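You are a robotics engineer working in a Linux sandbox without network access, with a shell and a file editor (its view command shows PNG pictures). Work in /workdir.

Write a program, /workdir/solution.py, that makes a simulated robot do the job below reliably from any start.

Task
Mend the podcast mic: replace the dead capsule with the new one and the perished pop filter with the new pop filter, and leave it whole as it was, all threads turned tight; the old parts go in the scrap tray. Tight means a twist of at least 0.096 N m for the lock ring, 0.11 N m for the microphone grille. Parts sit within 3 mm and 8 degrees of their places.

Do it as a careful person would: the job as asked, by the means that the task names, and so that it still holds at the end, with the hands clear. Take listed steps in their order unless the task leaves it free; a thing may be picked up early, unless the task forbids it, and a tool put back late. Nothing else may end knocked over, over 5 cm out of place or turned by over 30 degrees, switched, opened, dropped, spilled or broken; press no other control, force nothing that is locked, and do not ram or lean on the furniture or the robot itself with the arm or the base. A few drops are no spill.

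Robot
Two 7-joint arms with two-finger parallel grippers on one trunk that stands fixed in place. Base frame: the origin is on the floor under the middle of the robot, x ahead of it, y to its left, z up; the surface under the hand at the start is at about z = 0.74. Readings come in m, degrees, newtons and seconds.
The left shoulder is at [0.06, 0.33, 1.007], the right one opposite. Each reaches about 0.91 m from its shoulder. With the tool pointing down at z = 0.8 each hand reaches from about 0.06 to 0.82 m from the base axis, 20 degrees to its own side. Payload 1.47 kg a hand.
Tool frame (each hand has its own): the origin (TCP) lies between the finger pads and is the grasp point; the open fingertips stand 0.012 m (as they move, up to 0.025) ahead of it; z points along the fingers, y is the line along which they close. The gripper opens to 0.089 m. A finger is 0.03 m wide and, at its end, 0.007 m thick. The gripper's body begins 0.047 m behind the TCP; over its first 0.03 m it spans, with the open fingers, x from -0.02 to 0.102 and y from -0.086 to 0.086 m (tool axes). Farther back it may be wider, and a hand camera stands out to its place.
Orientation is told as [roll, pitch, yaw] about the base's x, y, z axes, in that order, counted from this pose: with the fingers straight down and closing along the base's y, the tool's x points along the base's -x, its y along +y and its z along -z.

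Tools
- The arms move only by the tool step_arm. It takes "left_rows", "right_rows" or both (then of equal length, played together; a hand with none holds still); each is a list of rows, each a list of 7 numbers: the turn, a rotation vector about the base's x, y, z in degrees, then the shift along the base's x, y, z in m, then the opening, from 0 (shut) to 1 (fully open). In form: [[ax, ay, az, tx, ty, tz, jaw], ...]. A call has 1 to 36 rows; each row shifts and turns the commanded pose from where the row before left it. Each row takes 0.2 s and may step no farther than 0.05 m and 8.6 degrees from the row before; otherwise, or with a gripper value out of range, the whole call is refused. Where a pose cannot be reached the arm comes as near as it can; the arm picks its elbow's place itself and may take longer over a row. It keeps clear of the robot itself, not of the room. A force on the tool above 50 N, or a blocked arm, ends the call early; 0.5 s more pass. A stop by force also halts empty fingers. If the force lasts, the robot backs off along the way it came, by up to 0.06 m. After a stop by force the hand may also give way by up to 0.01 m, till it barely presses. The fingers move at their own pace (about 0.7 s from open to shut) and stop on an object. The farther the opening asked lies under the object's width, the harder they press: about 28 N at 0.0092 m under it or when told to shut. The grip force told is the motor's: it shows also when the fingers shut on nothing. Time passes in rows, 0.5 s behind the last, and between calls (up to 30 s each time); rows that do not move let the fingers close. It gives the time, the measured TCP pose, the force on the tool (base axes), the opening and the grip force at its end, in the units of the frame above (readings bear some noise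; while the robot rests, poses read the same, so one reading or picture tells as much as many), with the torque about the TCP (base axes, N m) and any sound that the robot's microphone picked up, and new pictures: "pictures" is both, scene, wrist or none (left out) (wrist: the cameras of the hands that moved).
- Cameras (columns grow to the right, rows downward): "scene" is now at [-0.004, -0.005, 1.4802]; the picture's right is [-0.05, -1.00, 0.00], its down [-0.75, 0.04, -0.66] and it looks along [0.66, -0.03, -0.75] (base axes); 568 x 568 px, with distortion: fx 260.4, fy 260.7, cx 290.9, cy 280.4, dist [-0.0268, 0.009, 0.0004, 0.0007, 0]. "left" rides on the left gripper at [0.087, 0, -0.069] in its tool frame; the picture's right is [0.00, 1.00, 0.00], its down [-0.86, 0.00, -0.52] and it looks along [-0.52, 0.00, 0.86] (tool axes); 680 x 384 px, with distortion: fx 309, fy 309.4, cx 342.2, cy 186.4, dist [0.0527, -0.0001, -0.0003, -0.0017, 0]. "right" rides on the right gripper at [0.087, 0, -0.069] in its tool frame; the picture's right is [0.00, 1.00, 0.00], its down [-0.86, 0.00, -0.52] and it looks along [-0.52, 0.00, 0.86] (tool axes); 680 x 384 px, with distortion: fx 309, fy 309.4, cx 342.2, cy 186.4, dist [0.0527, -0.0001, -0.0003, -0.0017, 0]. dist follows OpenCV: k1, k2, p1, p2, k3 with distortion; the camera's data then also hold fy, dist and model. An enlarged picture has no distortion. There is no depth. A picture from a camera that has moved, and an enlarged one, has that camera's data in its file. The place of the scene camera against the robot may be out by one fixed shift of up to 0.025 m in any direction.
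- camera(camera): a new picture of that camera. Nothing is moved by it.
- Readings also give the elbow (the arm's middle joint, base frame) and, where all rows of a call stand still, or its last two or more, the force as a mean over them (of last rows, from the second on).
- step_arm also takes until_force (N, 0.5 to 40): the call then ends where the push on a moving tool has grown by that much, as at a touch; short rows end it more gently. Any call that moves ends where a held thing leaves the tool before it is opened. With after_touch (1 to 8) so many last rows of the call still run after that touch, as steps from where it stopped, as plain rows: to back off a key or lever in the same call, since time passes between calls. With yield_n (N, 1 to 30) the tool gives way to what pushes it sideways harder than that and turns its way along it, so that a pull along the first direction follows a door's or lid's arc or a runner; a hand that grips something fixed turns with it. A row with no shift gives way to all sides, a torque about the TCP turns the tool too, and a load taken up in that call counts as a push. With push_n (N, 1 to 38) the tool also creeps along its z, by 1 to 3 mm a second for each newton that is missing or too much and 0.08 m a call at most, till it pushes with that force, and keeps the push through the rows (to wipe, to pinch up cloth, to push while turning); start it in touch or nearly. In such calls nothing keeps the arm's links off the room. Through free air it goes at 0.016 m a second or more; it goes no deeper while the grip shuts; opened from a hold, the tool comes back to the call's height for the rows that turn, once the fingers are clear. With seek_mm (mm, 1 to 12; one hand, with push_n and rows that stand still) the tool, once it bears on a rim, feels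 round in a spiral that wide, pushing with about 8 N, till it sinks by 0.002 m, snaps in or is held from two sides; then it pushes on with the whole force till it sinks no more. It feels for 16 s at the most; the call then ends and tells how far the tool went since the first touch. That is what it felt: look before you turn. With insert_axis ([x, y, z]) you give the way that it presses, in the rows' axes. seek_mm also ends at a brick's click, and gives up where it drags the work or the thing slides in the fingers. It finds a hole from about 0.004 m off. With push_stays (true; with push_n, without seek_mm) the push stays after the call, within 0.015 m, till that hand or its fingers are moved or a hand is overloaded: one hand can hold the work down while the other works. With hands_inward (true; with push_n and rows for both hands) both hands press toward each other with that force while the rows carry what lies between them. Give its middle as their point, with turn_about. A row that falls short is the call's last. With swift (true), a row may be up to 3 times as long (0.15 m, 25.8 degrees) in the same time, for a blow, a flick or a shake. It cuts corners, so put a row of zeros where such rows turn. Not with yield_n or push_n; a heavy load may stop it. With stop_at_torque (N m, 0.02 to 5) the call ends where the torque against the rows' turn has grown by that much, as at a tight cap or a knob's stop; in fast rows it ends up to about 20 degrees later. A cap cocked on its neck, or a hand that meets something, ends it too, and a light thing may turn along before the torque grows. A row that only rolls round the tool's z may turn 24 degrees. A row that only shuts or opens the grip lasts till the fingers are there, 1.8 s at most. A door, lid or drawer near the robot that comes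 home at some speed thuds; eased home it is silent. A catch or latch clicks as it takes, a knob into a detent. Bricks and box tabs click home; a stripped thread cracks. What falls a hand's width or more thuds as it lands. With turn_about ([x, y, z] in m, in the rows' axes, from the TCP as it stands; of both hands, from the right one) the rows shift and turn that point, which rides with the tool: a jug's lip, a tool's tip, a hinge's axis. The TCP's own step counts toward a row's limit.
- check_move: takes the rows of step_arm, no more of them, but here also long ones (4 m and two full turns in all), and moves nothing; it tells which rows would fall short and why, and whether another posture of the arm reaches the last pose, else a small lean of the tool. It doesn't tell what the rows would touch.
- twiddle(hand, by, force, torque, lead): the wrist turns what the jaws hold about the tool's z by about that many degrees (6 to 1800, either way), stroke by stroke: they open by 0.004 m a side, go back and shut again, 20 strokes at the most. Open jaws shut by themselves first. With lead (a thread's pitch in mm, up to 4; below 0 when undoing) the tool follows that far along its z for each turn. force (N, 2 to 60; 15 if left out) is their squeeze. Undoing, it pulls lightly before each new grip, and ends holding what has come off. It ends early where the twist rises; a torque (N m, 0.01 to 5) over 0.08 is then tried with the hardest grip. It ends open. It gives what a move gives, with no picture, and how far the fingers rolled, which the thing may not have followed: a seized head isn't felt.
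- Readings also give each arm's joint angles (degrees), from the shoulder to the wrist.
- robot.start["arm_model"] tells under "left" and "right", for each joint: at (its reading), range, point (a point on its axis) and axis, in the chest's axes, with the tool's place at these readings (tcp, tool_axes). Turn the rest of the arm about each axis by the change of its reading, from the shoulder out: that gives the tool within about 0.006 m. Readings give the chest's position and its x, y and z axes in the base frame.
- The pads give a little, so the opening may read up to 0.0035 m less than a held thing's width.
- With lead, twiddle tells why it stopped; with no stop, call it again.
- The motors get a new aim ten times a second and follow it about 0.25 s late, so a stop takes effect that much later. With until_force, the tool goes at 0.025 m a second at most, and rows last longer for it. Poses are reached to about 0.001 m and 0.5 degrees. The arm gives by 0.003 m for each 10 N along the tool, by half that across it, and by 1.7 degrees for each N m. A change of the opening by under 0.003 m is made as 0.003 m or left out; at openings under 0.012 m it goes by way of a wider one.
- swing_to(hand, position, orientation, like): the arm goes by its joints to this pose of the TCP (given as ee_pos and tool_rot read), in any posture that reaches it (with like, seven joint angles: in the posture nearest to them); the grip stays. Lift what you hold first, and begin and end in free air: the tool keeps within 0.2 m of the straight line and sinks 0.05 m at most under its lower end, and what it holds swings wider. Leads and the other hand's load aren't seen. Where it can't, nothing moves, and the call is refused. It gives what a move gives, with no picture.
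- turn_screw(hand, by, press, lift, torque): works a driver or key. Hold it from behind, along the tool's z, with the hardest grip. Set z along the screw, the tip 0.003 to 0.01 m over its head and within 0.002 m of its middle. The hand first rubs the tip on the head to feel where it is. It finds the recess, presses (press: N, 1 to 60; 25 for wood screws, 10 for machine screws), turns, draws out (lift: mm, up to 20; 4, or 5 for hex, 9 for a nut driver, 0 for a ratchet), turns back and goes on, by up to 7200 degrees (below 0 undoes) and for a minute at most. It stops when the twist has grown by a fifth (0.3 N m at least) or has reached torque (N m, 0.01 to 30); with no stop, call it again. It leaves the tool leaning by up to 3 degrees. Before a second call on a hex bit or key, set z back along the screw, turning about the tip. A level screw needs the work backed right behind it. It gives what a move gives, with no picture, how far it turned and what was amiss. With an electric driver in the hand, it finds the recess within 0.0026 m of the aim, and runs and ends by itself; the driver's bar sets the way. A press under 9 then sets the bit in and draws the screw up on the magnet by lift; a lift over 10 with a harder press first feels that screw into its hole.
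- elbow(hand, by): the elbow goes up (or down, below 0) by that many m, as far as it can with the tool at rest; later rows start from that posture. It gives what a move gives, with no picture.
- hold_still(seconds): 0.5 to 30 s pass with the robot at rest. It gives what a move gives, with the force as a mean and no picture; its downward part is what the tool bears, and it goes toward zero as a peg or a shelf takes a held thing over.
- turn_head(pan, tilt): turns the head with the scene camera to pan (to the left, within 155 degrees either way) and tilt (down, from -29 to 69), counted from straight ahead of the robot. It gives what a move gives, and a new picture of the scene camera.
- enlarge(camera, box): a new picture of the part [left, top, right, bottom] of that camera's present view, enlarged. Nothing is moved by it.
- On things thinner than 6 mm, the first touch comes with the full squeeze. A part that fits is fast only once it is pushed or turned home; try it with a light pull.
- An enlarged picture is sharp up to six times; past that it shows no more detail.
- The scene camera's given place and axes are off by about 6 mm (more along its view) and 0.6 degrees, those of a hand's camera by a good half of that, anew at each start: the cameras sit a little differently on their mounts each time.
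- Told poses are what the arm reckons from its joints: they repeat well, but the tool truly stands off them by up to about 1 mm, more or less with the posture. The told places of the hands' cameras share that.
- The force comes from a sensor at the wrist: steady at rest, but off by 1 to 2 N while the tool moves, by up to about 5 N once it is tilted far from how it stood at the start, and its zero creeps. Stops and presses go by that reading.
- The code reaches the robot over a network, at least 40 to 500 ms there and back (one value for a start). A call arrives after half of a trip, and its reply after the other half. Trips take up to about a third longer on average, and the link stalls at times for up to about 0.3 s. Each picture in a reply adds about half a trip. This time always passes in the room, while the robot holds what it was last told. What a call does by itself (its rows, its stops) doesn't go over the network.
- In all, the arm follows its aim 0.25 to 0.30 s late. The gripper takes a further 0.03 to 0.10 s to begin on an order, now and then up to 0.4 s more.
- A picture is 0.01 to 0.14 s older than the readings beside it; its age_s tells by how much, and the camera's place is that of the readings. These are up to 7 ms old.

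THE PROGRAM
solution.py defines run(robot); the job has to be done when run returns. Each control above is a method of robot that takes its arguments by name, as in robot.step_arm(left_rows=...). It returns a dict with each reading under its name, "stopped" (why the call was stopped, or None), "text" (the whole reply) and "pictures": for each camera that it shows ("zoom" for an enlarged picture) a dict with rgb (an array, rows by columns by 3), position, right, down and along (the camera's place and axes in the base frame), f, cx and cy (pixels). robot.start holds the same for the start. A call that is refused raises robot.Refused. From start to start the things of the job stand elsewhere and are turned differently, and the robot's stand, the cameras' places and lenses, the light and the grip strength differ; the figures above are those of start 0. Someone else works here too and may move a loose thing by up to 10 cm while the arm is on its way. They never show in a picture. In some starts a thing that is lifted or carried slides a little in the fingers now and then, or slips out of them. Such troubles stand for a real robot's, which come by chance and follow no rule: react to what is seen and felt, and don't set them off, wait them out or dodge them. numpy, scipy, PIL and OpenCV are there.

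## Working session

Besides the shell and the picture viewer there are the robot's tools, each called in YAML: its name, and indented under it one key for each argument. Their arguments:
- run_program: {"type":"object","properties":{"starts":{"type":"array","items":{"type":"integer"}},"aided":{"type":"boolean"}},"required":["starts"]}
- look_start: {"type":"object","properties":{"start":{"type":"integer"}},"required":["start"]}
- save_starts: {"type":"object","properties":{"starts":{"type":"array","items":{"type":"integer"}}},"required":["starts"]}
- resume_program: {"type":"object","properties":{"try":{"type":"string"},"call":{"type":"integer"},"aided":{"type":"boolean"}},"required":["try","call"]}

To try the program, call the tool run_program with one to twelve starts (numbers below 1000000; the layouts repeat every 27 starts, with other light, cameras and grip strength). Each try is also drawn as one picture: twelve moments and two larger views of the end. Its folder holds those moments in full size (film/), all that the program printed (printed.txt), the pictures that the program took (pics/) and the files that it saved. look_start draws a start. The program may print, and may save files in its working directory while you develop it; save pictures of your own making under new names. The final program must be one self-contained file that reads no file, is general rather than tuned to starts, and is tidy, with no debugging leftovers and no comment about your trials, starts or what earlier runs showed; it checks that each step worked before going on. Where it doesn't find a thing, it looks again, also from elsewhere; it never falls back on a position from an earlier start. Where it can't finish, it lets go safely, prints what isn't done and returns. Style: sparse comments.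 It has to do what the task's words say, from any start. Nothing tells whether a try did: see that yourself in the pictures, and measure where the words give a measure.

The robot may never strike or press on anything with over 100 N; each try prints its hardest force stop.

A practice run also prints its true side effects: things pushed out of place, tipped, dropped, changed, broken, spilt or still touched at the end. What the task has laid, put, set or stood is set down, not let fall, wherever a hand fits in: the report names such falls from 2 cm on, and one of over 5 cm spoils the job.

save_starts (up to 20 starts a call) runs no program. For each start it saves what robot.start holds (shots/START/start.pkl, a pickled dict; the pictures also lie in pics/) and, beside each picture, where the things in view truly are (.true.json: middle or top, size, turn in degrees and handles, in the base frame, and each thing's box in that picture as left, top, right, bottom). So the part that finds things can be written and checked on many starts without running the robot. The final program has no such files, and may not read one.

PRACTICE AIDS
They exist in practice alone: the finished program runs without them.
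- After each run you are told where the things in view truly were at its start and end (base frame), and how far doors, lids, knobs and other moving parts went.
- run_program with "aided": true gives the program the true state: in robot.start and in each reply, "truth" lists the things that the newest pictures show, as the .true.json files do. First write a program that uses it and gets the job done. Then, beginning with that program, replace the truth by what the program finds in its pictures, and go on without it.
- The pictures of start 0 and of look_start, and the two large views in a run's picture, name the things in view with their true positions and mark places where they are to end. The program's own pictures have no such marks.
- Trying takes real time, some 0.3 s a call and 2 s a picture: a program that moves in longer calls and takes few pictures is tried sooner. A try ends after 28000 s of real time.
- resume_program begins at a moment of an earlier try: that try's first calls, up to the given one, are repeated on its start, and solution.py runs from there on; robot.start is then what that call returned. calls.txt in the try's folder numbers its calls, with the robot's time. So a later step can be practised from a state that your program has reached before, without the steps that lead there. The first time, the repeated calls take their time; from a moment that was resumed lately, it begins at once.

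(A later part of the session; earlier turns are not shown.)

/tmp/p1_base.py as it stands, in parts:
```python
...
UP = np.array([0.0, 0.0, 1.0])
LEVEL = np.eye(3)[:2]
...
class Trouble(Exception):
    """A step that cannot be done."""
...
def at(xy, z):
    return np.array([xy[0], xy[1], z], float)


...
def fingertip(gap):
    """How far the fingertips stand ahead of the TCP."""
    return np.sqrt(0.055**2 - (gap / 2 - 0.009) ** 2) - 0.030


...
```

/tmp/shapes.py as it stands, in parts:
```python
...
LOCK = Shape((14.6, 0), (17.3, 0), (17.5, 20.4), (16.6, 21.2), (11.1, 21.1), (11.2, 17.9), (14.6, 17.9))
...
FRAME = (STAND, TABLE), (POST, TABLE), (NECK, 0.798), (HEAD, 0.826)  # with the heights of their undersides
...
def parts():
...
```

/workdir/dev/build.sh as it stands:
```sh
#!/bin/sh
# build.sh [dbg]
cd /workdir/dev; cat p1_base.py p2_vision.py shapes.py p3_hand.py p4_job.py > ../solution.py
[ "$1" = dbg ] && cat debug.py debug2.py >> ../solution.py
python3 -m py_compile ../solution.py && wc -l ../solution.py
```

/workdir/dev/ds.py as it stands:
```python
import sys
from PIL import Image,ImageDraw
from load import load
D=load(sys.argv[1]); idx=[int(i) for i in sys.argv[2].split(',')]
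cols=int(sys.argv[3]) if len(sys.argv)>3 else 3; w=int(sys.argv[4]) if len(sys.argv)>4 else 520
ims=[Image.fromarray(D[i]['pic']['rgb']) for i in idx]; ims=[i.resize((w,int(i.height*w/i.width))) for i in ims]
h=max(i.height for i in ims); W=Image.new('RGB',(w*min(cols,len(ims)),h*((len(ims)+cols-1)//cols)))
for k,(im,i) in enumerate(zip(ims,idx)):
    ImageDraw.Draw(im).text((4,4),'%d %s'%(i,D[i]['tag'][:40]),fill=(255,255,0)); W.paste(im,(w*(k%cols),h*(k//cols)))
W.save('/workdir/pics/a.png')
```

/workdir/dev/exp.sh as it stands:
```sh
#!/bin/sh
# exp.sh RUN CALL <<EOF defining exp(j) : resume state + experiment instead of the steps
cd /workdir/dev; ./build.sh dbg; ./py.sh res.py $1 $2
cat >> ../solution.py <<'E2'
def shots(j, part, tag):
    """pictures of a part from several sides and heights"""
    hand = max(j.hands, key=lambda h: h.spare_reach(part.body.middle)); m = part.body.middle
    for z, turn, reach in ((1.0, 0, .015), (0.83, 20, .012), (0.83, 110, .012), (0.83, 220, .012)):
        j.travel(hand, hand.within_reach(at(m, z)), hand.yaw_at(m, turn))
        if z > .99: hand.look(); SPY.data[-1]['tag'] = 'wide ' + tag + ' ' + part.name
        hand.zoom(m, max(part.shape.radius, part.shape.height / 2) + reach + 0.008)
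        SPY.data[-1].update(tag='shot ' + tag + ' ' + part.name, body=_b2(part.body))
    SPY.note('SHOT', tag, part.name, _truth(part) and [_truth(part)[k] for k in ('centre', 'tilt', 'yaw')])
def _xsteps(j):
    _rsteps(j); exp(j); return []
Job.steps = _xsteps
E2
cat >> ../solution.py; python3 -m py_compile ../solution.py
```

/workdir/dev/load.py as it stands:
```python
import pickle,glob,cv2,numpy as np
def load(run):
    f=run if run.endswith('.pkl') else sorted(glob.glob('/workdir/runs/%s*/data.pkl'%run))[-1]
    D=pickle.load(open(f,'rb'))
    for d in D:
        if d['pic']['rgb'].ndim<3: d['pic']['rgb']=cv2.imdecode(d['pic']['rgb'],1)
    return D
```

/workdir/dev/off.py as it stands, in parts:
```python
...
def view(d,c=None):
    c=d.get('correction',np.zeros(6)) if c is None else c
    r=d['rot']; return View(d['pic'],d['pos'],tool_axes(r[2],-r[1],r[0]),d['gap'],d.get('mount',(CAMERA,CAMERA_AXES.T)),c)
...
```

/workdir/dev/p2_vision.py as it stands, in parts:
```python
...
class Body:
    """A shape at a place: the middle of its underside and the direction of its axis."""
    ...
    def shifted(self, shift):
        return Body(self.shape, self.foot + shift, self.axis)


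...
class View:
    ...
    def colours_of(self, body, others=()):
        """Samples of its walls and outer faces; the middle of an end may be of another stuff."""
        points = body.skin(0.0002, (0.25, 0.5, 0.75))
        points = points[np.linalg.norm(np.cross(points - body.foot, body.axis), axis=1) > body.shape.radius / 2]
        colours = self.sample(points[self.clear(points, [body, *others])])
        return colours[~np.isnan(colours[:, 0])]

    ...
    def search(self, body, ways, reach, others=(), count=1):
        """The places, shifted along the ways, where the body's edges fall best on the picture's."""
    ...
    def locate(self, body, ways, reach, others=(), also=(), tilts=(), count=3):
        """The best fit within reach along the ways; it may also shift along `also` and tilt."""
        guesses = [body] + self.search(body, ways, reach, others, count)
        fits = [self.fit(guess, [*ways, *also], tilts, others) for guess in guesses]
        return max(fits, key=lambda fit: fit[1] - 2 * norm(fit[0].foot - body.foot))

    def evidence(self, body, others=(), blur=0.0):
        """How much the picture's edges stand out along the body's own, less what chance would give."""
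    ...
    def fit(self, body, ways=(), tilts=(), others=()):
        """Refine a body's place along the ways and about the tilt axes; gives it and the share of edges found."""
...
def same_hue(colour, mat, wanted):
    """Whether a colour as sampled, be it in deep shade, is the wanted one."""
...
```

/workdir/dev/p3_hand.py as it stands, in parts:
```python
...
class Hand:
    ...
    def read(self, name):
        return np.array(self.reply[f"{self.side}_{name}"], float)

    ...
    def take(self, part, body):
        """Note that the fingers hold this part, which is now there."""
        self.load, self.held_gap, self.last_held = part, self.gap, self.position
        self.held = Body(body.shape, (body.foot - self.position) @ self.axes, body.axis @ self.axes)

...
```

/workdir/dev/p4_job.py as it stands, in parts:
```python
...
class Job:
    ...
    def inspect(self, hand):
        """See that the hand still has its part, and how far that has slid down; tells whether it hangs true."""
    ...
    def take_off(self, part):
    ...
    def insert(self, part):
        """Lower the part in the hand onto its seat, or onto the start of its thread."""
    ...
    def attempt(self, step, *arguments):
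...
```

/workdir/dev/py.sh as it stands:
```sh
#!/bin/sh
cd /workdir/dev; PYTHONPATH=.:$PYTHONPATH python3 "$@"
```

View /workdir/pics/a.png

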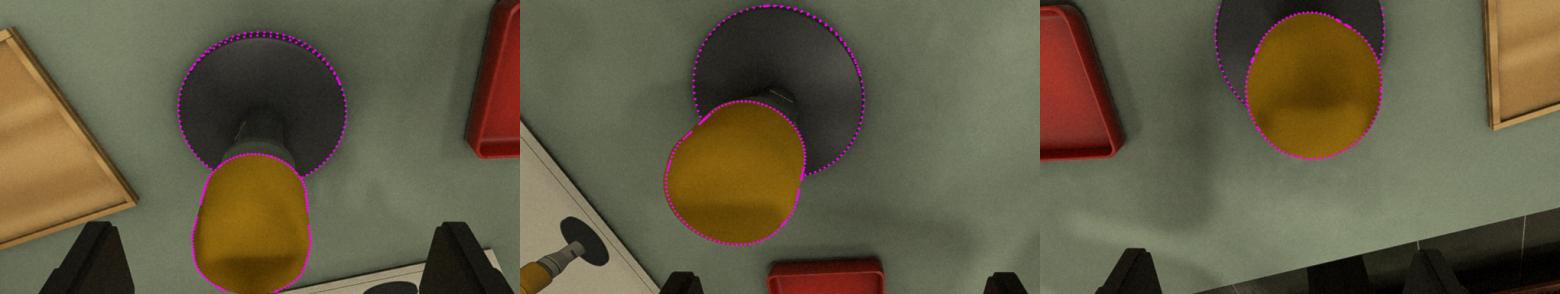

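```bash
cd /workdir/dev; ./py.sh res.py 072_start17; ./exp.sh 072_start17 136 <<'EOF'
def exp(j):
    j.stack.remove(j.lock); j.lock.near=np.array([.641,-.176]); j.lock.upset=True
    j.right.load=None; j.right.resting=False
    j.attempt(j.take_off, j.lock)
    j.attempt(j.put_on, j.lock)
EOF
grep -n "16[2-5] " ../runs/072_start17/calls.txt | head -5 | cut -c1-150
```

```text
{2: ('get_ready', []), 53: ('take_off', ['foam windshield']), 70: ('take_off', ['grille']), 102: ('take_off', ['perished pop filter']), 120: ('take_off', ['resonator cap']), 136: ('take_off', ['lock ring'])}
1677 ../solution.py
('take_off', ['lock ring'])
162:162 321.3 s step_arm
163:163 322.5 s step_arm
164:164 324.0 s step_arm
165:165 325.6 s step_arm
```

resume_program:
  try: "072_start17"
  call: 164
  aided: true

```text
start 17: the program ran to its end; ended at 664 s after 114 calls; force stops 0; side effects: none; picture: runs/073_start17/film.png
truly, at the start (base frame, m): podcast mic middle [0.675, -0.074, 0.795], turned -47.0 degrees; new capsule middle [0.589, -0.396, 0.765], turned 101.0 degrees; new pop filter middle [0.592, -0.305, 0.755], turned 11.0 degrees; foam windshield middle [0.675, -0.074, 0.875], turned -47.0 degrees; microphone grille middle [0.675, -0.074, 0.86], turned -47.0 degrees; scrap top [0.718, 0.164, 0.744], turned -105.0 degrees; spares board middle [0.646, -0.376, 0.745], turned -87.0 degrees; scrap tray middle [0.718, 0.164, 0.752], turned -105.0 degrees
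truly, at the end (base frame, m): podcast mic middle [0.675, -0.074, 0.795], turned -47.0 degrees; new capsule middle [0.587, -0.396, 0.765], turned 101.0 degrees; damping ring middle [0.676, -0.074, 0.857], turned -42.0 degrees; resonator cap middle [0.573, 0.144, 0.745], turned -36.0 degrees; new pop filter middle [0.591, -0.305, 0.755], turned 11.0 degrees; foam windshield middle [0.597, 0.055, 0.768], turned -43.0 degrees; lock ring middle [0.675, -0.074, 0.855], turned -40.0 degrees; microphone grille middle [0.555, -0.144, 0.773], turned 79.0 degrees; dead capsule middle [0.676, -0.074, 0.855], turned -45.0 degrees; perished pop filter middle [0.543, -0.026, 0.749], turned -46.0 degrees; scrap top [0.718, 0.164, 0.744], turned -105.0 degrees; spares board middle [0.645, -0.377, 0.745], turned -87.0 degrees; red tour t-shirt middle [0.65, 0.601, 0.781], its own corners (two of the hem, then the upper outer ends) [[0.514, 0.645, 0.742], [0.65, 0.619, 0.741], [0.564, 0.524, 0.743], [0.58, 0.68, 0.741]], the middle of its top edge [0.789, 0.592, 0.749], 13% lying open
The mic is mended.
t 664 calls 115 cpu 137
```

```bash
cd /workdir; grep '^#' runs/073_start17/log.txt | cut -c1-200
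```

```text
# ==== STEP take_off lock ring t 324.0 call 3
# SIGHT lock ring False upright 0 [0.6303, -0.0901, 0.7618] err[-89.7, 381.9, -4.2] tilt74 q0.11 d[-5.5, -7.6, 0.0] t0.0 | REC lying q0.35 e0.1
# SIGHT lock ring False upright 0 [0.6911, -0.122, 0.7618] err[-28.9, 350.0, -4.2] tilt74 q0.16 d[-11.0, -1.8, 0.0] t0.0 | REC lying q0.42 e0.3
# SIGHT lock ring True lying 37 [0.7215, -0.4715, 0.7662] err[1.5, 0.5, 0.2] tilt74 q0.35 d[-0.7, 8.5, 0.0] t0.0 | REC lying q0.54 e1.3 | col[0.11, -0.04, -0.5, 0.03] n110 True
# ==== STEP put_on lock ring t 326.7 call 8
# SIGHT lock ring True lying 37 [0.7205, -0.4718, 0.765] err[0.5, 0.2, -1.0] tilt74 q0.84 d[-1.4, 0.2, 0.0] t74.3 | REC lying q0.49 e2.4 | col[0.13, -0.05, -0.62, 0.05] n108 True
# SIGHT lock ring True lying 37 [0.7207, -0.4717, 0.765] err[0.7, 0.3, 0.0] tilt74 q0.87 d[0.1, 0.2, 0.0] t74.7
# INSPECT lock ring False held [0.5, -10.2, 13.7] err[0.1, -0.8, -2.6] tilt90 
# INSPECT lock ring False held [0.5, -10.2, 13.7] err[-0.8, 0.1, -1.7] tilt90 
# SIGHT lock ring True lying -61 [0.6451, -0.1808, 0.7575] err[1.1, -0.8, -0.5] tilt90 q0.84 d[5.8, 2.3, 0.0] t90.0 | REC lying q0.84 e5.3 | col[0.06, -0.02, -0.54, 0.04] n54 True
# SIGHT lock ring False lying -61 [0.6451, -0.1808, 0.7575] err[29.1, -12.8, -0.5] tilt90 q0.24 d[-12.8, -0.7, 0.0] t90.0 | REC lying q0.30 e0.5
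# SIGHT lock ring False upright 0 [0.7103, -0.0678, 0.7618] err[94.3, 100.2, 3.8] tilt90 q0.14 d[-1.5, -14.1, 0.0] t0.0 | REC lying q0.32 e0.2
# SIGHT lock ring False upright 0 [0.6308, -0.0943, 0.7618] err[14.8, 73.7, 3.8] tilt90 q0.14 d[7.5, -15.8, 0.0] t0.0 | REC upright q0.12 e-0.4
# SIGHT lock ring False upright 0 [0.678, -0.129, 0.7506] err[62.0, 39.0, -7.4] tilt90 q0.11 d[-7.3, 4.9, 0.0] t0.0 | REC lying q0.25 e0.0
# SIGHT lock ring False upright 0 [0.591, -0.129, 0.7506] err[-25.0, 39.0, -7.4] tilt90 q0.32 d[2.7, -13.6, 0.0] t0.0 | REC lying q0.36 e0.1
# SIGHT lock ring True lying -31 [0.6163, -0.1682, 0.7575] err[0.3, -0.2, -0.5] tilt90 q0.41 d[-3.0, -3.7, 0.0] t0.0 | REC lying q0.79 e6.3 | col[0.05, 0.0, -0.24, 0.06] n79 True
# SIGHT lock ring True lying -31 [0.6166, -0.1692, 0.7575] err[0.6, -1.2, -0.5] tilt90 q0.92 d[0.3, -1.1, 0.0] t90.0 | REC lying q0.91 e7.3 | col[0.07, -0.03, -0.63, 0.03] n118 True
# SIGHT lock ring True lying -31 [0.617, -0.1693, 0.7575] err[1.0, -1.3, -0.5] tilt90 q0.91 d[0.4, -0.1, 0.0] t90.0
# INSPECT lock ring False held [-17.8, 0.1, 22.1] err[1.4, -0.8, -0.1] tilt90 
# INSPECT lock ring False held [-17.8, 0.1, 22.1] err[0.3, 0.4, 0.6] tilt65 
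# SIGHT lock ring True upright 0 [0.7443, -0.1813, 0.7506] err[0.3, 0.7, 0.6] tilt0 q0.89 d[0.2, 1.6, 0.0] t0.0 | REC upright q0.89 e6.7 | col[0.09, -0.03, -0.56, 0.04] n118 True
# SIGHT lock ring True upright 0 [0.7435, -0.1817, 0.7506] err[-0.5, 0.3, 0.6] tilt0 q0.87 d[-0.8, -0.5, 0.0] t0.0 | REC upright q0.87 e6.5 | col[0.08, -0.04, -0.57, 0.04] n114 True
# SIGHT lock ring True upright 0 [0.7433, -0.1814, 0.7506] err[-0.7, 0.6, 0.6] tilt0 q0.91 d[-0.3, 0.3, 0.0] t0.0
# INSPECT lock ring True held [0.3, -0.0, 26.5] err[-0.7, -0.0, 0.1] tilt0 q0.75 d[0.0, 0.0, 5.5] t0.1
# MIC [0.6751, -0.0735] true [0.675, -0.074, 0.795] yaw -47.0 q0.95 d[-0.4, 0.6, 0.0] t0.0
# INSPECT lock ring True held [0.3, -0.0, 26.5] err[-0.7, -0.4, -0.3] tilt0 q0.78 d[0.0, 0.0, 5.5] t0.1
# SCREW lock ring None
# ONMIC lock ring -0.0003 err[0.1, 0.5, -0.4] tilt0 q0.82 d[0.0, -1.0, -3.3] t0.0 | col[0.08, 0.0, -0.41, 0.09] n69 True
```

```bash
cd /workdir/dev; ./exp.sh 072_start17 136 <<'EOF'
def exp(j):
    h=j.right; h.resting=False; h.opening=0.028
    j.stack.remove(j.lock); h.take(j.lock, Body(LOCK, h.position - j.lock.hold*UP))
    done=[]
    def step():
        if not done:
            done.append(1)
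            if j.inspect(h) and h.barely_holds:
                j.insert(j.lock); j.lock.upset=True
                raise Trouble("slid")
        j.take_off(j.lock)
    j.attempt(step)
EOF
```

```text
1677 ../solution.py
('take_off', ['lock ring'])
```

resume_program:
  try: "072_start17"
  call: 159
  aided: true

```text
start 17: the program ran to its end; ended at 405 s after 27 calls; force stops 0; side effects: none; picture: runs/074_start17/film.png
truly, at the start (base frame, m): podcast mic middle [0.675, -0.074, 0.795], turned -47.0 degrees; new capsule middle [0.589, -0.396, 0.765], turned 101.0 degrees; new pop filter middle [0.592, -0.305, 0.755], turned 11.0 degrees; foam windshield middle [0.675, -0.074, 0.875], turned -47.0 degrees; microphone grille middle [0.675, -0.074, 0.86], turned -47.0 degrees; scrap top [0.718, 0.164, 0.744], turned -105.0 degrees; spares board middle [0.646, -0.376, 0.745], turned -87.0 degrees; scrap tray middle [0.718, 0.164, 0.752], turned -105.0 degrees
truly, at the end (base frame, m): podcast mic middle [0.675, -0.074, 0.795], turned -47.0 degrees; new capsule middle [0.589, -0.396, 0.765], turned 101.0 degrees; damping ring middle [0.674, -0.074, 0.857], turned -37.0 degrees; resonator cap middle [0.573, 0.144, 0.745], turned -36.0 degrees; new pop filter middle [0.592, -0.305, 0.755], turned 11.0 degrees; foam windshield middle [0.597, 0.055, 0.768], turned -43.0 degrees; lock ring middle [0.676, -0.074, 0.865], turned -154.0 degrees; microphone grille middle [0.555, -0.144, 0.773], turned 79.0 degrees; dead capsule middle [0.675, -0.074, 0.855], turned -48.0 degrees; perished pop filter middle [0.543, -0.026, 0.749], turned -46.0 degrees; scrap top [0.718, 0.164, 0.744], turned -105.0 degrees; spares board middle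 [0.646, -0.376, 0.745], turned -87.0 degrees; red tour t-shirt middle [0.65, 0.601, 0.781], its own corners (two of the hem, then the upper outer ends) [[0.514, 0.645, 0.742], [0.65, 0.619, 0.741], [0.564, 0.524, 0.743], [0.58, 0.68, 0.741]], the middle of its top edge [0.789, 0.592, 0.749], 13% lying open
Trouble: the lock ring slipped out of the fingers
The mic is mended.
t 405 calls 28 cpu 59
```

```bash
cd /workdir; cut -c1-330 runs/074_start17/log.txt | head -40
```

```text
0 317.5 start R -> p[0.6752,-0.0743,0.9173] r[0.0,0.0,7.3] F[0.0,0.0,-0.5] M[0.01,0.0,0.0] gap0.0348 g22.4 j[35,45,-22,62,16,75,-172] @__init__
1 317.5 camera L pic0 @__init__<__init__
2 317.5 camera R pic1 @__init__<__init__
# ==== STEP step t 317.5 call 3
3 317.5 enlarge R box=[161,147,526,353] pic2 @zoom<inspect<g<step<attempt<_attempt
# INSPECT lock ring True held [0.0, 0.0, 26.5] err[0.2, -0.3, 16.4] tilt1 q0.42 d[0.3, 0.0, 4.8] t1.6
4 322.3 step_arm R n11 turn[0.0,0.0,-249.7] shift[0.0,0.0,0.0] jaw0.0280 -> p[0.6756,-0.0732,0.9177] r[-0.1,0.2,117.7] F[-0.3,0.1,-0.3] M[-0.02,-0.04,-0.01] gap0.0348 g22.0 j[52,58,-61,60,48,85,65] @move<go<fly<travel<set_down<park
5 324.0 elbow R by=0.3 -> p[0.6755,-0.0737,0.9175] r[0.1,0.2,117.8] F[0.0,-0.1,-0.2] M[0.02,0.0,0.0] gap0.0285 g0.0 j[36,46,-24,62,17,76,77] EXTRA {'right hand out of reach,approached as far as the arm can': 'row 1'} @raise_elbow<fly<travel<set_down<park<g
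6 324.7 step_arm R n6 turn[0.2,0.0,-8.6] shift[-36.5,-109.3,-5.3] jaw0.0280 -> p[0.6752,-0.074,0.917] r[0.2,0.2,117.8] F[0.0,-0.1,-0.4] M[0.01,0.0,0.0] gap0.0285 g0.1 j[36,46,-24,62,17,76,77] STOP stopped in row 1 (right hand): the held thing left the tool; the commanded pose is now the measured one EXTRA {'stopped in row 1 (rig
# !! park raised the lock ring slipped out of the fingers
7 325.9 step_arm R n1 turn[0.0,0.0,0.0] shift[0.0,0.0,0.0] jaw0.0405 -> p[0.6752,-0.0739,0.9169] r[0.2,0.2,117.8] F[0.0,-0.1,0.0] M[0.01,0.01,0.0] gap0.0403 g0.0 j[36,46,-24,62,17,76,77] @jaws<recover<attempt<_attempt<_attempt2<exp
8 327.2 step_arm R n2 turn[0.3,-0.1,0.0] shift[0.0,0.0,-6.3] jaw0.0405 -> p[0.6751,-0.0737,0.9108] r[0.2,0.2,117.9] F[0.2,0.0,0.0] M[0.0,0.03,0.0] gap0.0403 g0.1 j[36,46,-24,62,17,75,77] @move<recover<attempt<_attempt<_attempt2<exp
9 330.2 step_arm R n11 turn[0.0,0.0,249.8] shift[0.0,0.0,0.0] jaw0.0405 -> p[0.6755,-0.0747,0.9105] r[0.0,0.0,7.8] F[-0.1,0.1,-0.1] M[-0.04,-0.02,0.0] gap0.0403 g0.1 j[12,45,19,63,-14,74,-159] @move<go<fly<travel<go_over_mic<g
10 331.5 step_arm R n2 turn[0.0,0.0,-0.0] shift[0.0,0.4,14.5] jaw0.0405 -> p[0.6753,-0.0739,0.9247] r[0.0,0.1,7.6] F[0.2,0.1,-0.3] M[-0.01,0.02,0.0] gap0.0403 g0.0 j[12,45,19,61,-14,76,-159] @move<go<fly<travel<go_over_mic<g
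11 331.5 enlarge R box=[161,16,524,222] pic3 @zoom<go_over_mic<g<trace<take_off<step
# MIC [0.6748, -0.0738] true [0.675, -0.074, 0.795] yaw -47.0 q0.89 d[-0.6, 0.3, 0.0] t0.0
12 331.5 enlarge R box=[226,119,461,251] pic4 @zoom<seen_on_mic<g<trace<take_off<step
# ONMIC lock ring None err[-1.2, 0.2, -10.4] tilt11 q0.63 d[-0.0, 0.0, 7.5] t0.0
13 334.8 step_arm R n5 turn[0.0,-0.0,0.0] shift[-0.2,0.0,75.1] jaw0.0405 -> p[0.6748,-0.0734,1.0004] r[0.0,0.0,7.6] F[-0.2,0.3,-0.5] M[-0.04,-0.02,0.0] gap0.0403 g0.1 j[14,47,19,44,-14,90,-160] @move<go<fly<travel<find<trace
14 334.8 camera R pic5 @look<spot<find<trace<take_off<step
15 334.8 enlarge R box=[272,8,428,95] pic6 @zoom<sight<g<spot<find<trace
# SIGHT lock ring False upright 0 [0.6315, -0.0725, 0.7618] err[-44.5, 1.5, -103.2] tilt11 q0.15 d[-3.4, 12.1, 0.0] t0.0 | REC lying q0.33 e0.6
16 334.8 enlarge R box=[225,72,366,152] pic7 @zoom<sight<g<spot<find<trace
# SIGHT lock ring False upright 0 [0.6952, -0.1188, 0.7618] err[19.2, -44.8, -103.2] tilt11 q0.15 d[1.2, 1.2, 0.0] t0.0 | REC lying q0.30 e0.6
17 360.0 step_arm R n9 turn[0.0,0.0,-21.9] shift[-80.2,-249.9,-0.1] jaw0.0405 -> p[0.5948,-0.3236,1.0004] r[-0.1,-0.1,-14.3] F[-0.1,0.2,-0.6] M[-0.03,-0.01,-0.01] gap0.0403 g0.0 j[-12,12,14,98,-3,71,-163] @move<go<fly<travel<find<trace
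18 360.0 camera R pic8 @look<spot<find<trace<take_off<step
19 360.0 enlarge R box=[484,47,631,130] pic9 @zoom<sight<g<spot<find<trace
# SIGHT lock ring False upright 0 [0.6375, -0.1177, 0.7618] err[-38.5, -43.7, -103.2] tilt11 q0.11 d[-12.6, -3.1, 0.0] t0.0 | REC lying q0.15 e-0.6
20 360.0 enlarge R box=[526,115,657,189] pic10 @zoom<sight<g<spot<find<trace
# SIGHT lock ring False upright 0 [0.7185, -0.0743, 0.7618] err[42.5, -0.3, -103.2] tilt11 q0.10 d[-13.0, -0.7, 0.0] t0.0 | REC lying q0.18 e0.5
21 375.9 step_arm R n10 turn[0.0,0.0,26.7] shift[-40.0,249.9,-0.1] jaw0.0405 -> p[0.5545,-0.0731,0.9995] r[0.2,-0.1,12.5] F[-0.1,-0.3,-0.5] M[0.04,-0.01,-0.01] gap0.0403 g0.0 j[5,17,26,91,-8,73,-160] @move<go<fly<travel<find<trace
22 375.9 camera R pic11 @look<spot<find<trace<take_off<step
23 375.9 enlarge R box=[220,161,341,229] pic12 @zoom<sight<g<spot<find<trace
# SIGHT lock ring False upright 0 [0.6823, -0.119, 0.7618] err[6.3, -45.0, -103.2] tilt11 q0.08 d[5.6, 1.0, 0.0] t0.0 | REC lying q0.23 e1.4
24 375.9 enlarge R box=[264,121,394,194] pic13 @zoom<sight<g<spot<find<trace
# SIGHT lock ring False upright 0 [0.6215, -0.0727, 0.7618] err[-54.5, 1.3, -103.2] tilt11 q0.09 d[-9.3, 1.4, 0.0] t0.0 | REC lying q0.13 e-0.2
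25 375.9 enlarge R box=[293,185,409,250] pic14 @zoom<sight<g<spot<find<trace
# SIGHT lock ring False upright 0 [0.6968, -0.0293, 0.7618] err[20.8, 44.7, -103.2] tilt11 q0.07 d[-4.7, -3.4, 0.0] t0.0 | REC lying q0.16 e0.4
26 375.9 enlarge R box=[521,0,680,89] pic15 @zoom<sight<g<spot<find<trace
# SIGHT lock ring True lying -180 [0.4219, 0.1609, 0.7689] err[-254.1, 234.9, -96.1] tilt11 q0.14 d[-9.0, -6.5, 0.0] t0.0 | REC lying q0.35 e1.3 | col[0.0, 0.01, -0.04, 0.11] n57 True
```

```bash
cd /workdir/dev; ./py.sh ds.py 074_start17 2,4,11,15 2 680
```

```text
(no output)
```

View /workdir/pics/a.png

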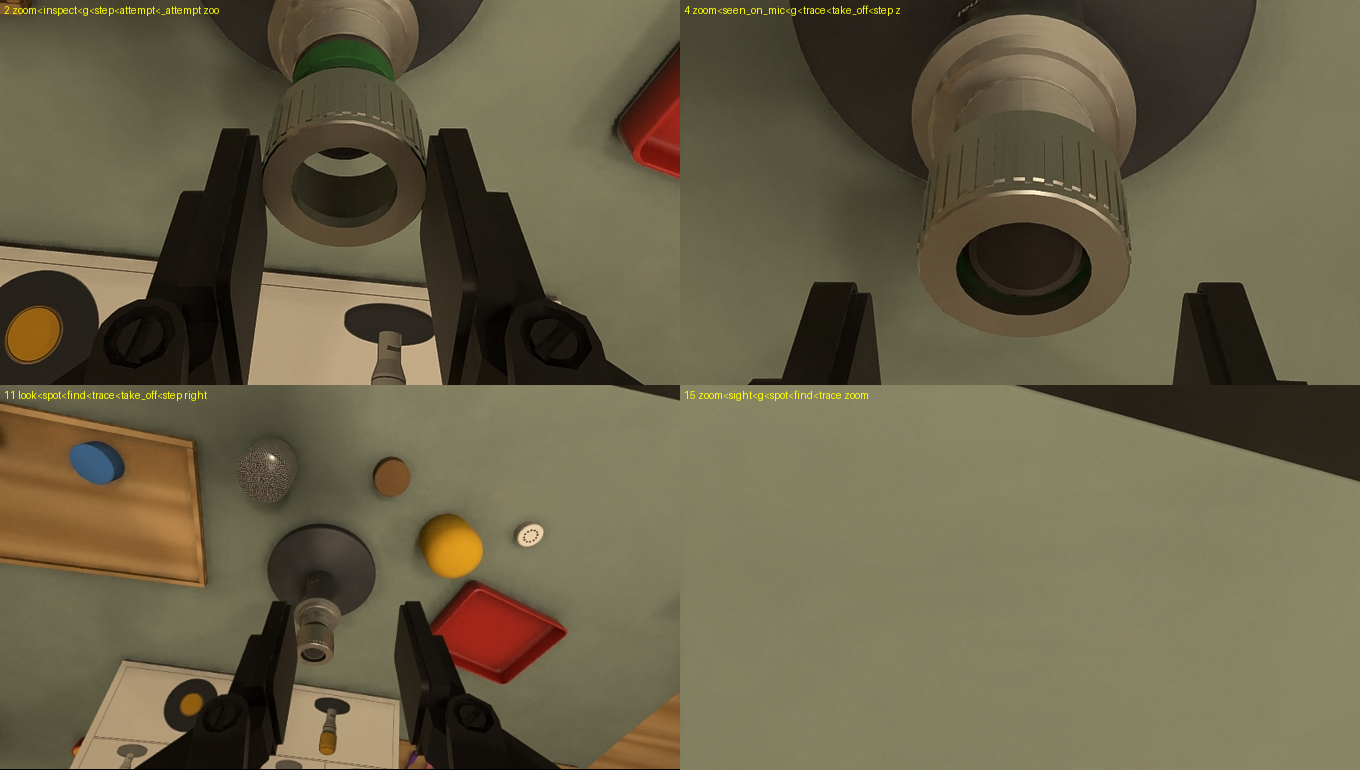

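```bash
cd /workdir/dev; cat > /tmp/ins.py <<'EOF'
import sys; sys.path.insert(0,'/workdir/dev')
from off import *
import re
from multiprocessing import Pool
P={p.name:p for p in parts()}; TN={'grille':'microphone grille'}
def cases(run):
    D=load(run); L=open(glob.glob('/workdir/runs/%s*/log.txt'%run)[0]).read().split('\n'); out=[]
    for k,l in enumerate(L):
        m=re.search(r'pic(\d+) @zoom<inspect',l)
        if m:
            n=re.search(r'INSPECT (.*?) (True|False)|raised the (.*?) slipped',L[k+1])
            if not n: continue
            name=n.group(1) or n.group(3); d=D[int(m.group(1))]
            t=d['truth'].get(TN.get(name,name))
            if t and len(d.get('correction',[]))==5 and abs(d['rot'][1])<1: out.append((run,int(m.group(1)),name,d,t))
    return out
def job(a):
    run,i,name,d,t=a; p=P[name]; v=view(d); T=np.array(t['centre'])
    nominal=Body(p.shape,d['pos']-p.hold*UP); true=(T-nominal.middle)*1000
    r=0.007+p.shape.height/6; b0,q0=v.locate(nominal.shifted(-r/2*UP),[UP],r,tilts=[v.tool[:,1]])
    lap=fingertip(d['gap'])-(p.hold-p.shape.height); lap=min(lap,0.03)
    b1,q1=v.locate(nominal.shifted(-lap/2*UP),[UP],lap/2+0.005,tilts=[v.tool[:,1]])
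    f=lambda b:(b.middle-nominal.middle)[2]*1000
    return run,i,name,true,t['tilt'],f(b0),q0,f(b1),q1
if __name__=='__main__':
    J=[]
    for run in ['074_start17','072_start17','072_start26','069_start23','070_start23','063_start17','063_start18','062_start16','061_start12','065_start1','065_start6']:
        try: J+=cases(run)
        except Exception as e: print(run,e)
    with Pool(2) as p: R=p.map(job,J)
    print(len(R))
    for r in R:
        run,i,name,true,tilt,z0,q0,z1,q1=r
        if abs(z0-true[2])>2 or abs(z1-true[2])>2 or min(q0,q1)<.6 or true[2]<-7: print(run,i,name[:10],np.round(true),tilt,'old %.1f q%.2f new %.1f q%.2f'%(z0,q0,z1,q1))
EOF
./py.sh /tmp/ins.py
```

```text
202
074_start17 2 lock ring [ -0.   0. -16.] 1 old -0.5 q0.42 new -17.4 q0.75
072_start17 55 lock ring [ -0.   0. -16.] 1 old -17.1 q0.87 new -17.1 q0.86
072_start26 32 perished p [ -1.  -1. -29.] 0 old -12.2 q0.40 new -12.3 q0.40
069_start23 19 foam winds [-1.  0. -0.] 0 old -4.3 q0.81 new -4.1 q0.78
069_start23 21 foam winds [-0. -0. -1.] 1 old -6.6 q0.76 new -4.0 q0.77
069_start23 100 new pop fi [ 1. -0.  3.] 15 old -11.0 q0.73 new -6.0 q0.73
070_start23 12 new pop fi [ 2. -1.  5.] 15 old -5.7 q0.51 new 3.3 q0.53
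070_start23 14 new pop fi [ 1. -1.  5.] 15 old -5.4 q0.63 new -6.0 q0.63
062_start16 21 foam winds [ 0.  0. -1.] 0 old -1.7 q0.73 new -4.3 q0.76
062_start16 33 perished p [ -0.   1. -29.] 0 old -12.3 q0.38 new -12.2 q0.38
061_start12 28 grille [1. 1. 1.] 0 old 3.1 q0.70 new 3.1 q0.70
061_start12 56 dead capsu [  1.   1. -12.] 0 old -12.0 q0.84 new -12.0 q0.84
061_start12 58 dead capsu [  1.   1. -12.] 0 old -11.9 q0.84 new -11.9 q0.84
061_start12 104 foam winds [ 2.  1. -1.] 0 old -1.4 q0.79 new -4.7 q0.79
065_start1 20 foam winds [ 0. -1. -2.] 0 old -4.6 q0.77 new -4.6 q0.74
065_start1 22 foam winds [ 0. -0. -2.] 0 old -5.2 q0.83 new -4.2 q0.72
065_start1 32 perished p [-1. -0. -7.] 0 old -8.2 q0.91 new -8.2 q0.91
065_start1 101 new pop fi [ -32. -132. -155.] 0 old 3.8 q0.41 new 3.8 q0.41
065_start1 118 foam winds [  0.  -0. -39.] 4 old -2.1 q0.68 new -27.1 q0.47
065_start1 120 foam winds [129. -64. -62.] 0 old -2.0 q0.46 new -2.0 q0.45
065_start1 133 foam winds [  0.  -1. -40.] 3 old -2.0 q0.69 new -22.1 q0.54
065_start6 20 foam winds [ 0. -1. -2.] 1 old -3.8 q0.74 new -3.8 q0.74
065_start6 114 new pop fi [-1. -1. -7.] 0 old -8.6 q0.94 new -8.6 q0.95
065_start6 116 new pop fi [-1. -1. -7.] 1 old -9.1 q0.84 new -9.1 q0.84
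065_start6 144 foam winds [ 173.   59. -165.] 90 old 3.4 q0.42 new -0.6 q0.39
```

```bash
cd /workdir/dev; cat > /tmp/onm.py <<'EOF'
import sys; sys.path.insert(0,'/workdir/dev')
from off import *
import re
from multiprocessing import Pool
PP=parts(); P={p.name:p for p in PP}
ORD=['new capsule','damping ring','lock ring','resonator cap','new pop filter','grille','foam windshield']
def cases(run):
    D=load(run); L=open(glob.glob('/workdir/runs/%s*/log.txt'%run)[0]).read().split('\n'); out=[]
    for k,l in enumerate(L):
        m=re.search(r'pic(\d+) @zoom<seen_on_mic',l)
        if m:
            n=re.search(r'ONMIC (.*?) (None|-?[0-9.e-]+) ',L[k+1]); d=D[int(m.group(1))]
            if n and n.group(1) in ORD and len(d.get('correction',[]))==5:
                j=ORD.index(n.group(1)); tr='trace' in l
                out.append((run,int(m.group(1)),j,d,'trace:'+L[k+1][8:70] if tr else 'pos'))
                if j<6 and not tr: out.append((run,int(m.group(1)),j+1,d,'neg'))
    return out
def job(a):
    run,i,j,d,kind=a; p=P[ORD[j]]; v=view(d); mic=np.array(d['all']['podcast mic']['centre'][:2])
    others=[Body(s,at(mic,z)) for s,z in FRAME]+[Body(P[n].shape,at(mic,P[n].seat)) for n in ORD[:j]]
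    body=Body(p.shape,at(mic,p.seat))
    b,q=v.locate(body.shifted(0.007*UP),[UP],0.012,others,also=LEVEL,tilts=LEVEL)
    b,q=v.fit(b,np.eye(3),LEVEL,others)
    c=v.colours_of(b,others); hue=len(c)>5 and same_hue(np.median(c,0),d['mat'],p.colour)
    return '%s %d %s %s q%.2f e%.1f d%s t%.0f hue%d'%(kind,i,run,p.name[:8],q,v.evidence(b,others),np.round((b.foot-body.foot)*1000),b.tilt,hue)
if __name__=='__main__':
    J=[]
    for run in ['074_start17','069_start23','070_start23','063_start17','063_start18','062_start16','065_start1','065_start6','064_start1']:
        try: J+=cases(run)
        except Exception as e: print(run,e)
    with Pool(2) as p: R=p.map(job,J)
    print('\n'.join(sorted(R,key=lambda s:(s[:3],s.split()[3]))))
EOF
./py.sh /tmp/onm.py
```

```text
neg 72 069_start23 damping  q0.84 e3.3 d[  2.   0. -10.] t5 hue0
neg 76 063_start17 damping  q0.89 e0.8 d[-0. -0. -7.] t4 hue0
neg 76 063_start18 damping  q0.79 e-inf d[  4.  -0. -11.] t23 hue0
neg 80 062_start16 damping  q0.98 e3.2 d[  4.   0. -10.] t32 hue0
neg 68 065_start1 damping  q0.77 e1.5 d[ 0.  1. -5.] t3 hue0
neg 69 065_start6 damping  q0.43 e0.7 d[-23.  -0.  25.] t11 hue0
neg 30 070_start23 foam win q0.43 e-0.9 d[ 1. -0. 20.] t3 hue0
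neg 101 063_start17 foam win q0.24 e-0.7 d[ 8. -3. 32.] t25 hue0
neg 101 063_start18 foam win q0.27 e-0.7 d[ 1. -1.  7.] t4 hue0
neg 114 062_start16 foam win q0.23 e-1.1 d[ 3.  1. 24.] t5 hue0
neg 113 065_start1 foam win q0.50 e-1.0 d[-1.  0. 16.] t2 hue0
neg 140 065_start6 foam win q0.28 e-0.5 d[-0.  6. -1.] t18 hue0
neg 25 070_start23 grille q0.55 e3.9 d[-1.  1. -9.] t1 hue1
neg 96 063_start17 grille q0.46 e-0.0 d[ 0. -1. -1.] t2 hue1
neg 96 063_start18 grille q0.44 e-0.9 d[ 2.  0. 10.] t3 hue1
neg 109 062_start16 grille q0.41 e-0.4 d[ 3.  1. -6.] t2 hue1
neg 108 065_start1 grille q0.50 e0.2 d[0. 0. 0.] t0 hue1
neg 123 065_start6 grille q0.42 e-0.3 d[0. 0. 8.] t4 hue1
neg 77 069_start23 lock rin q0.44 e0.3 d[ 2. -1. -4.] t5 hue1
neg 81 063_start17 lock rin q0.39 e0.6 d[ 3.  0. -5.] t3 hue1
neg 81 063_start18 lock rin q0.44 e0.4 d[ 1.  1. -5.] t1 hue1
neg 85 062_start16 lock rin q0.40 e0.4 d[ 2.  0. -6.] t1 hue1
neg 77 065_start1 lock rin q0.52 e-0.6 d[ 0. -2. 11.] t5 hue1
neg 91 065_start6 lock rin q0.26 e-1.2 d[  8.  -3. -18.] t6 hue1
neg 87 069_start23 new pop  q0.44 e0.1 d[  2.  -0. -11.] t2 hue0
neg 91 063_start17 new pop  q0.37 e0.6 d[  4.   2. -18.] t17 hue0
neg 91 063_start18 new pop  q0.21 e-0.5 d[ 4.  1. -9.] t8 hue0
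neg 95 062_start16 new pop  q0.50 e2.9 d[ 10.   5. -22.] t19 hue0
neg 90 065_start1 new pop  q0.54 e0.2 d[ 1.  1. -0.] t1 hue0
neg 101 065_start6 new pop  q0.43 e0.8 d[  2.   0. -14.] t7 hue0
neg 41 064_start1 new pop  q0.54 e0.1 d[ 1. -0.  0.] t1 hue0
neg 82 069_start23 resonato q0.36 e-0.5 d[-2. -4. -4.] t9 hue1
neg 86 063_start17 resonato q0.41 e-0.1 d[2. 1. 1.] t12 hue1
neg 86 063_start18 resonato q0.65 e2.5 d[13.  3. 10.] t19 hue1
neg 90 062_start16 resonato q0.66 e3.1 d[14.  2. 12.] t21 hue1
neg 82 065_start1 resonato q0.65 e0.3 d[ 2. -0.  3.] t9 hue1
neg 96 065_start6 resonato q0.55 e1.2 d[ 2. -3. -2.] t3 hue1
pos 77 069_start23 damping  q0.92 e4.8 d[ 2.  1. -0.] t3 hue1
pos 81 063_start17 damping  q0.96 e6.5 d[ 1. -0. -0.] t0 hue1
pos 81 063_start18 damping  q0.97 e6.0 d[ 1.  0. -0.] t1 hue1
pos 85 062_start16 damping  q0.97 e6.6 d[ 1.  0. -0.] t0 hue1
pos 77 065_start1 damping  q0.94 e5.1 d[-2.  1.  0.] t0 hue1
pos 91 065_start6 damping  q0.91 e5.4 d[ 0. -1. -1.] t0 hue1
pos 35 070_start23 foam win q0.97 e7.7 d[ 1. -1.  0.] t1 hue1
pos 36 070_start23 foam win q0.98 e7.6 d[ 1. -0.  1.] t1 hue1
pos 106 063_start17 foam win q0.99 e7.9 d[1. 1. 0.] t1 hue1
pos 106 063_start18 foam win q0.99 e7.7 d[0. 0. 0.] t0 hue1
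pos 119 062_start16 foam win q0.99 e8.0 d[-0.  0.  0.] t0 hue1
pos 146 065_start1 foam win q0.98 e7.6 d[-0.  0.  1.] t1 hue1
pos 161 065_start6 foam win q0.99 e7.7 d[-1.  0.  1.] t1 hue1
pos 30 070_start23 grille q0.81 e7.9 d[1. 1. 1.] t1 hue1
pos 101 063_start17 grille q0.87 e8.4 d[ 2. -0.  1.] t1 hue1
pos 101 063_start18 grille q0.86 e8.0 d[1. 0. 1.] t1 hue1
pos 114 062_start16 grille q0.82 e8.1 d[ 1. -1.  1.] t1 hue1
pos 113 065_start1 grille q0.84 e7.6 d[1. 1. 1.] t1 hue1
pos 140 065_start6 grille q0.82 e8.2 d[ 1. -1.  2.] t1 hue1
pos 82 069_start23 lock rin q0.91 e4.8 d[ 0.  1. -0.] t2 hue1
pos 86 063_start17 lock rin q0.92 e4.6 d[-0. -0. -0.] t0 hue1
pos 86 063_start18 lock rin q0.89 e5.3 d[-1. -0. -2.] t3 hue1
pos 90 062_start16 lock rin q0.87 e6.4 d[-0. -0. -0.] t2 hue1
pos 82 065_start1 lock rin q0.90 e4.5 d[ 0.  1. -0.] t0 hue1
pos 96 065_start6 lock rin q0.87 e4.6 d[-1. -0. -1.] t3 hue1
pos 72 069_start23 new caps q0.94 e8.2 d[ 1.  0. -1.] t1 hue1
pos 25 070_start23 new pop  q0.98 e7.5 d[ 0. -1. -0.] t0 hue1
pos 76 063_start17 new caps q0.90 e9.5 d[ 1. -1. -1.] t2 hue1
pos 96 063_start17 new pop  q0.98 e8.2 d[-0.  0. -1.] t0 hue1
pos 76 063_start18 new caps q0.91 e9.5 d[-0.  0. -1.] t1 hue1
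pos 96 063_start18 new pop  q0.98 e7.5 d[ 0. -0.  0.] t0 hue1
pos 80 062_start16 new caps q0.92 e9.8 d[ 1. -0. -1.] t1 hue1
pos 109 062_start16 new pop  q0.98 e8.6 d[0. 0. 0.] t0 hue1
pos 68 065_start1 new caps q0.93 e8.8 d[-1.  1. -1.] t1 hue1
pos 108 065_start1 new pop  q0.98 e7.1 d[ 0.  1. -0.] t0 hue1
pos 69 065_start6 new caps q0.93 e8.8 d[-0.  0. -1.] t1 hue1
pos 123 065_start6 new pop  q0.95 e7.8 d[-0. -1.  0.] t0 hue1
pos 87 069_start23 resonato q0.97 e5.2 d[0. 0. 0.] t1 hue1
pos 91 063_start17 resonato q0.96 e5.8 d[-0.  0.  0.] t0 hue1
pos 91 063_start18 resonato q0.97 e4.9 d[0. 1. 1.] t0 hue1
pos 95 062_start16 resonato q0.99 e6.2 d[0. 0. 0.] t0 hue1
pos 90 065_start1 resonato q0.96 e5.5 d[-1.  1.  1.] t1 hue1
pos 101 065_start6 resonato q0.92 e5.3 d[-0. -1.  0.] t1 hue1
pos 41 064_start1 resonato q0.55 e-0.9 d[ 2. -0.  4.] t2 hue1
trace:grille 0.0038 err[-0.8, -0.0, -3.5] tilt0 q0.83 d[-0.0, -0.1,  129 065_start6 grille q0.84 e7.1 d[-1.  0.  4.] t1 hue1
trace:grille 0.0032 err[0.0, 0.7, -3.5] tilt0 q0.81 d[-0.0, -0.2, 0. 26 069_start23 grille q0.82 e8.4 d[-0.  1.  3.] t0 hue1
trace:new pop filter None err[-2.0, -0.0, -6.0] tilt15 q0.69 d[-0.0, 3 070_start23 new pop  q0.91 e7.2 d[-1. -0.  6.] t15 hue1
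trace:new pop filter None err[124.0, -91.0, 125.0] tilt0 q0.43 d[-0. 16 070_start23 new pop  q0.37 e-0.0 d[  4.  -2. -11.] t6 hue0
trace:foam windshield 0.0006 err[-0.1, -0.0, -0.5] tilt0 q0.98 d[0.2 122 065_start1 foam win q0.81 e5.4 d[-1.  3. -1.] t7 hue1
trace:foam windshield 0.0005 err[-0.3, -0.0, -0.5] tilt0 q0.94 d[0.2 135 065_start1 foam win q0.76 e2.5 d[ 1.  2. -7.] t7 hue1
trace:lock ring None err[-1.2, 0.2, -10.4] tilt11 q0.63 d[-0.0, 0.0, 4 074_start17 lock rin q0.85 e5.6 d[-1.  0. 10.] t9 hue1
trace:damping ring 0.0023 err[-1.9, 0.9, 0.1] tilt0 q0.84 d[-0.0, -0 79 065_start6 damping  q0.92 e6.1 d[ 1. -0. -1.] t1 hue1
trace:damping ring 0.0015 err[-2.2, -0.1, 0.1] tilt0 q0.85 d[0.1, 0. 75 065_start6 damping  q0.90 e5.6 d[ 0.  1. -1.] t1 hue1
trace:lock ring 0.0039 err[0.1, 0.4, -3.4] tilt0 q0.92 d[0.1, 0.6, 0 44 065_start1 lock rin q0.92 e4.0 d[0. 1. 4.] t0 hue1
```

```bash
cd /workdir/dev; sed -i 's|b1,q1=v.locate(nominal.shifted(-lap/2\*UP),\[UP\],lap/2+0.005,tilts=\[v.tool\[:,1\]\])|b1,q1=v.locate(nominal,[UP],min(lap,0.022)+0.002,tilts=[v.tool[:,1]],count=4)|' /tmp/ins.py; grep -c "count=4" /tmp/ins.py; ./py.sh /tmp/ins.py
```

```text
1
202
074_start17 2 lock ring [ -0.   0. -16.] 1 old -0.5 q0.42 new -17.4 q0.75
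072_start17 55 lock ring [ -0.   0. -16.] 1 old -17.1 q0.87 new -17.1 q0.86
072_start26 32 perished p [ -1.  -1. -29.] 0 old -12.2 q0.40 new -12.3 q0.40
069_start23 19 foam winds [-1.  0. -0.] 0 old -4.3 q0.81 new -4.3 q0.75
069_start23 21 foam winds [-0. -0. -1.] 1 old -6.6 q0.76 new -3.8 q0.76
069_start23 100 new pop fi [ 1. -0.  3.] 15 old -11.0 q0.73 new -11.0 q0.73
070_start23 12 new pop fi [ 2. -1.  5.] 15 old -5.7 q0.51 new 9.1 q0.55
070_start23 14 new pop fi [ 1. -1.  5.] 15 old -5.4 q0.63 new 0.3 q0.61
062_start16 33 perished p [ -0.   1. -29.] 0 old -12.3 q0.38 new -12.2 q0.38
061_start12 20 foam winds [ 3.  1. -2.] 1 old -2.4 q0.75 new 6.4 q0.64
061_start12 22 foam winds [ 2.  1. -2.] 1 old -1.2 q0.65 new 7.1 q0.74
061_start12 28 grille [1. 1. 1.] 0 old 3.1 q0.70 new 0.1 q0.71
061_start12 34 perished p [ 1.  0. -2.] 1 old -1.7 q0.74 new 15.2 q0.80
061_start12 56 dead capsu [  1.   1. -12.] 0 old -12.0 q0.84 new -12.0 q0.84
061_start12 58 dead capsu [  1.   1. -12.] 0 old -11.9 q0.84 new -11.9 q0.84
065_start1 20 foam winds [ 0. -1. -2.] 0 old -4.6 q0.77 new -5.5 q0.81
065_start1 22 foam winds [ 0. -0. -2.] 0 old -5.2 q0.83 new -5.5 q0.84
065_start1 32 perished p [-1. -0. -7.] 0 old -8.2 q0.91 new -8.2 q0.91
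065_start1 101 new pop fi [ -32. -132. -155.] 0 old 3.8 q0.41 new 12.8 q0.44
065_start1 118 foam winds [  0.  -0. -39.] 4 old -2.1 q0.68 new 2.7 q0.72
065_start1 120 foam winds [129. -64. -62.] 0 old -2.0 q0.46 new -2.0 q0.46
065_start1 133 foam winds [  0.  -1. -40.] 3 old -2.0 q0.69 new -2.0 q0.66
065_start6 20 foam winds [ 0. -1. -2.] 1 old -3.8 q0.74 new -3.8 q0.74
065_start6 114 new pop fi [-1. -1. -7.] 0 old -8.6 q0.94 new -8.6 q0.94
065_start6 116 new pop fi [-1. -1. -7.] 1 old -9.1 q0.84 new -9.1 q0.84
065_start6 144 foam winds [ 173.   59. -165.] 90 old 3.4 q0.42 new 3.4 q0.41
```

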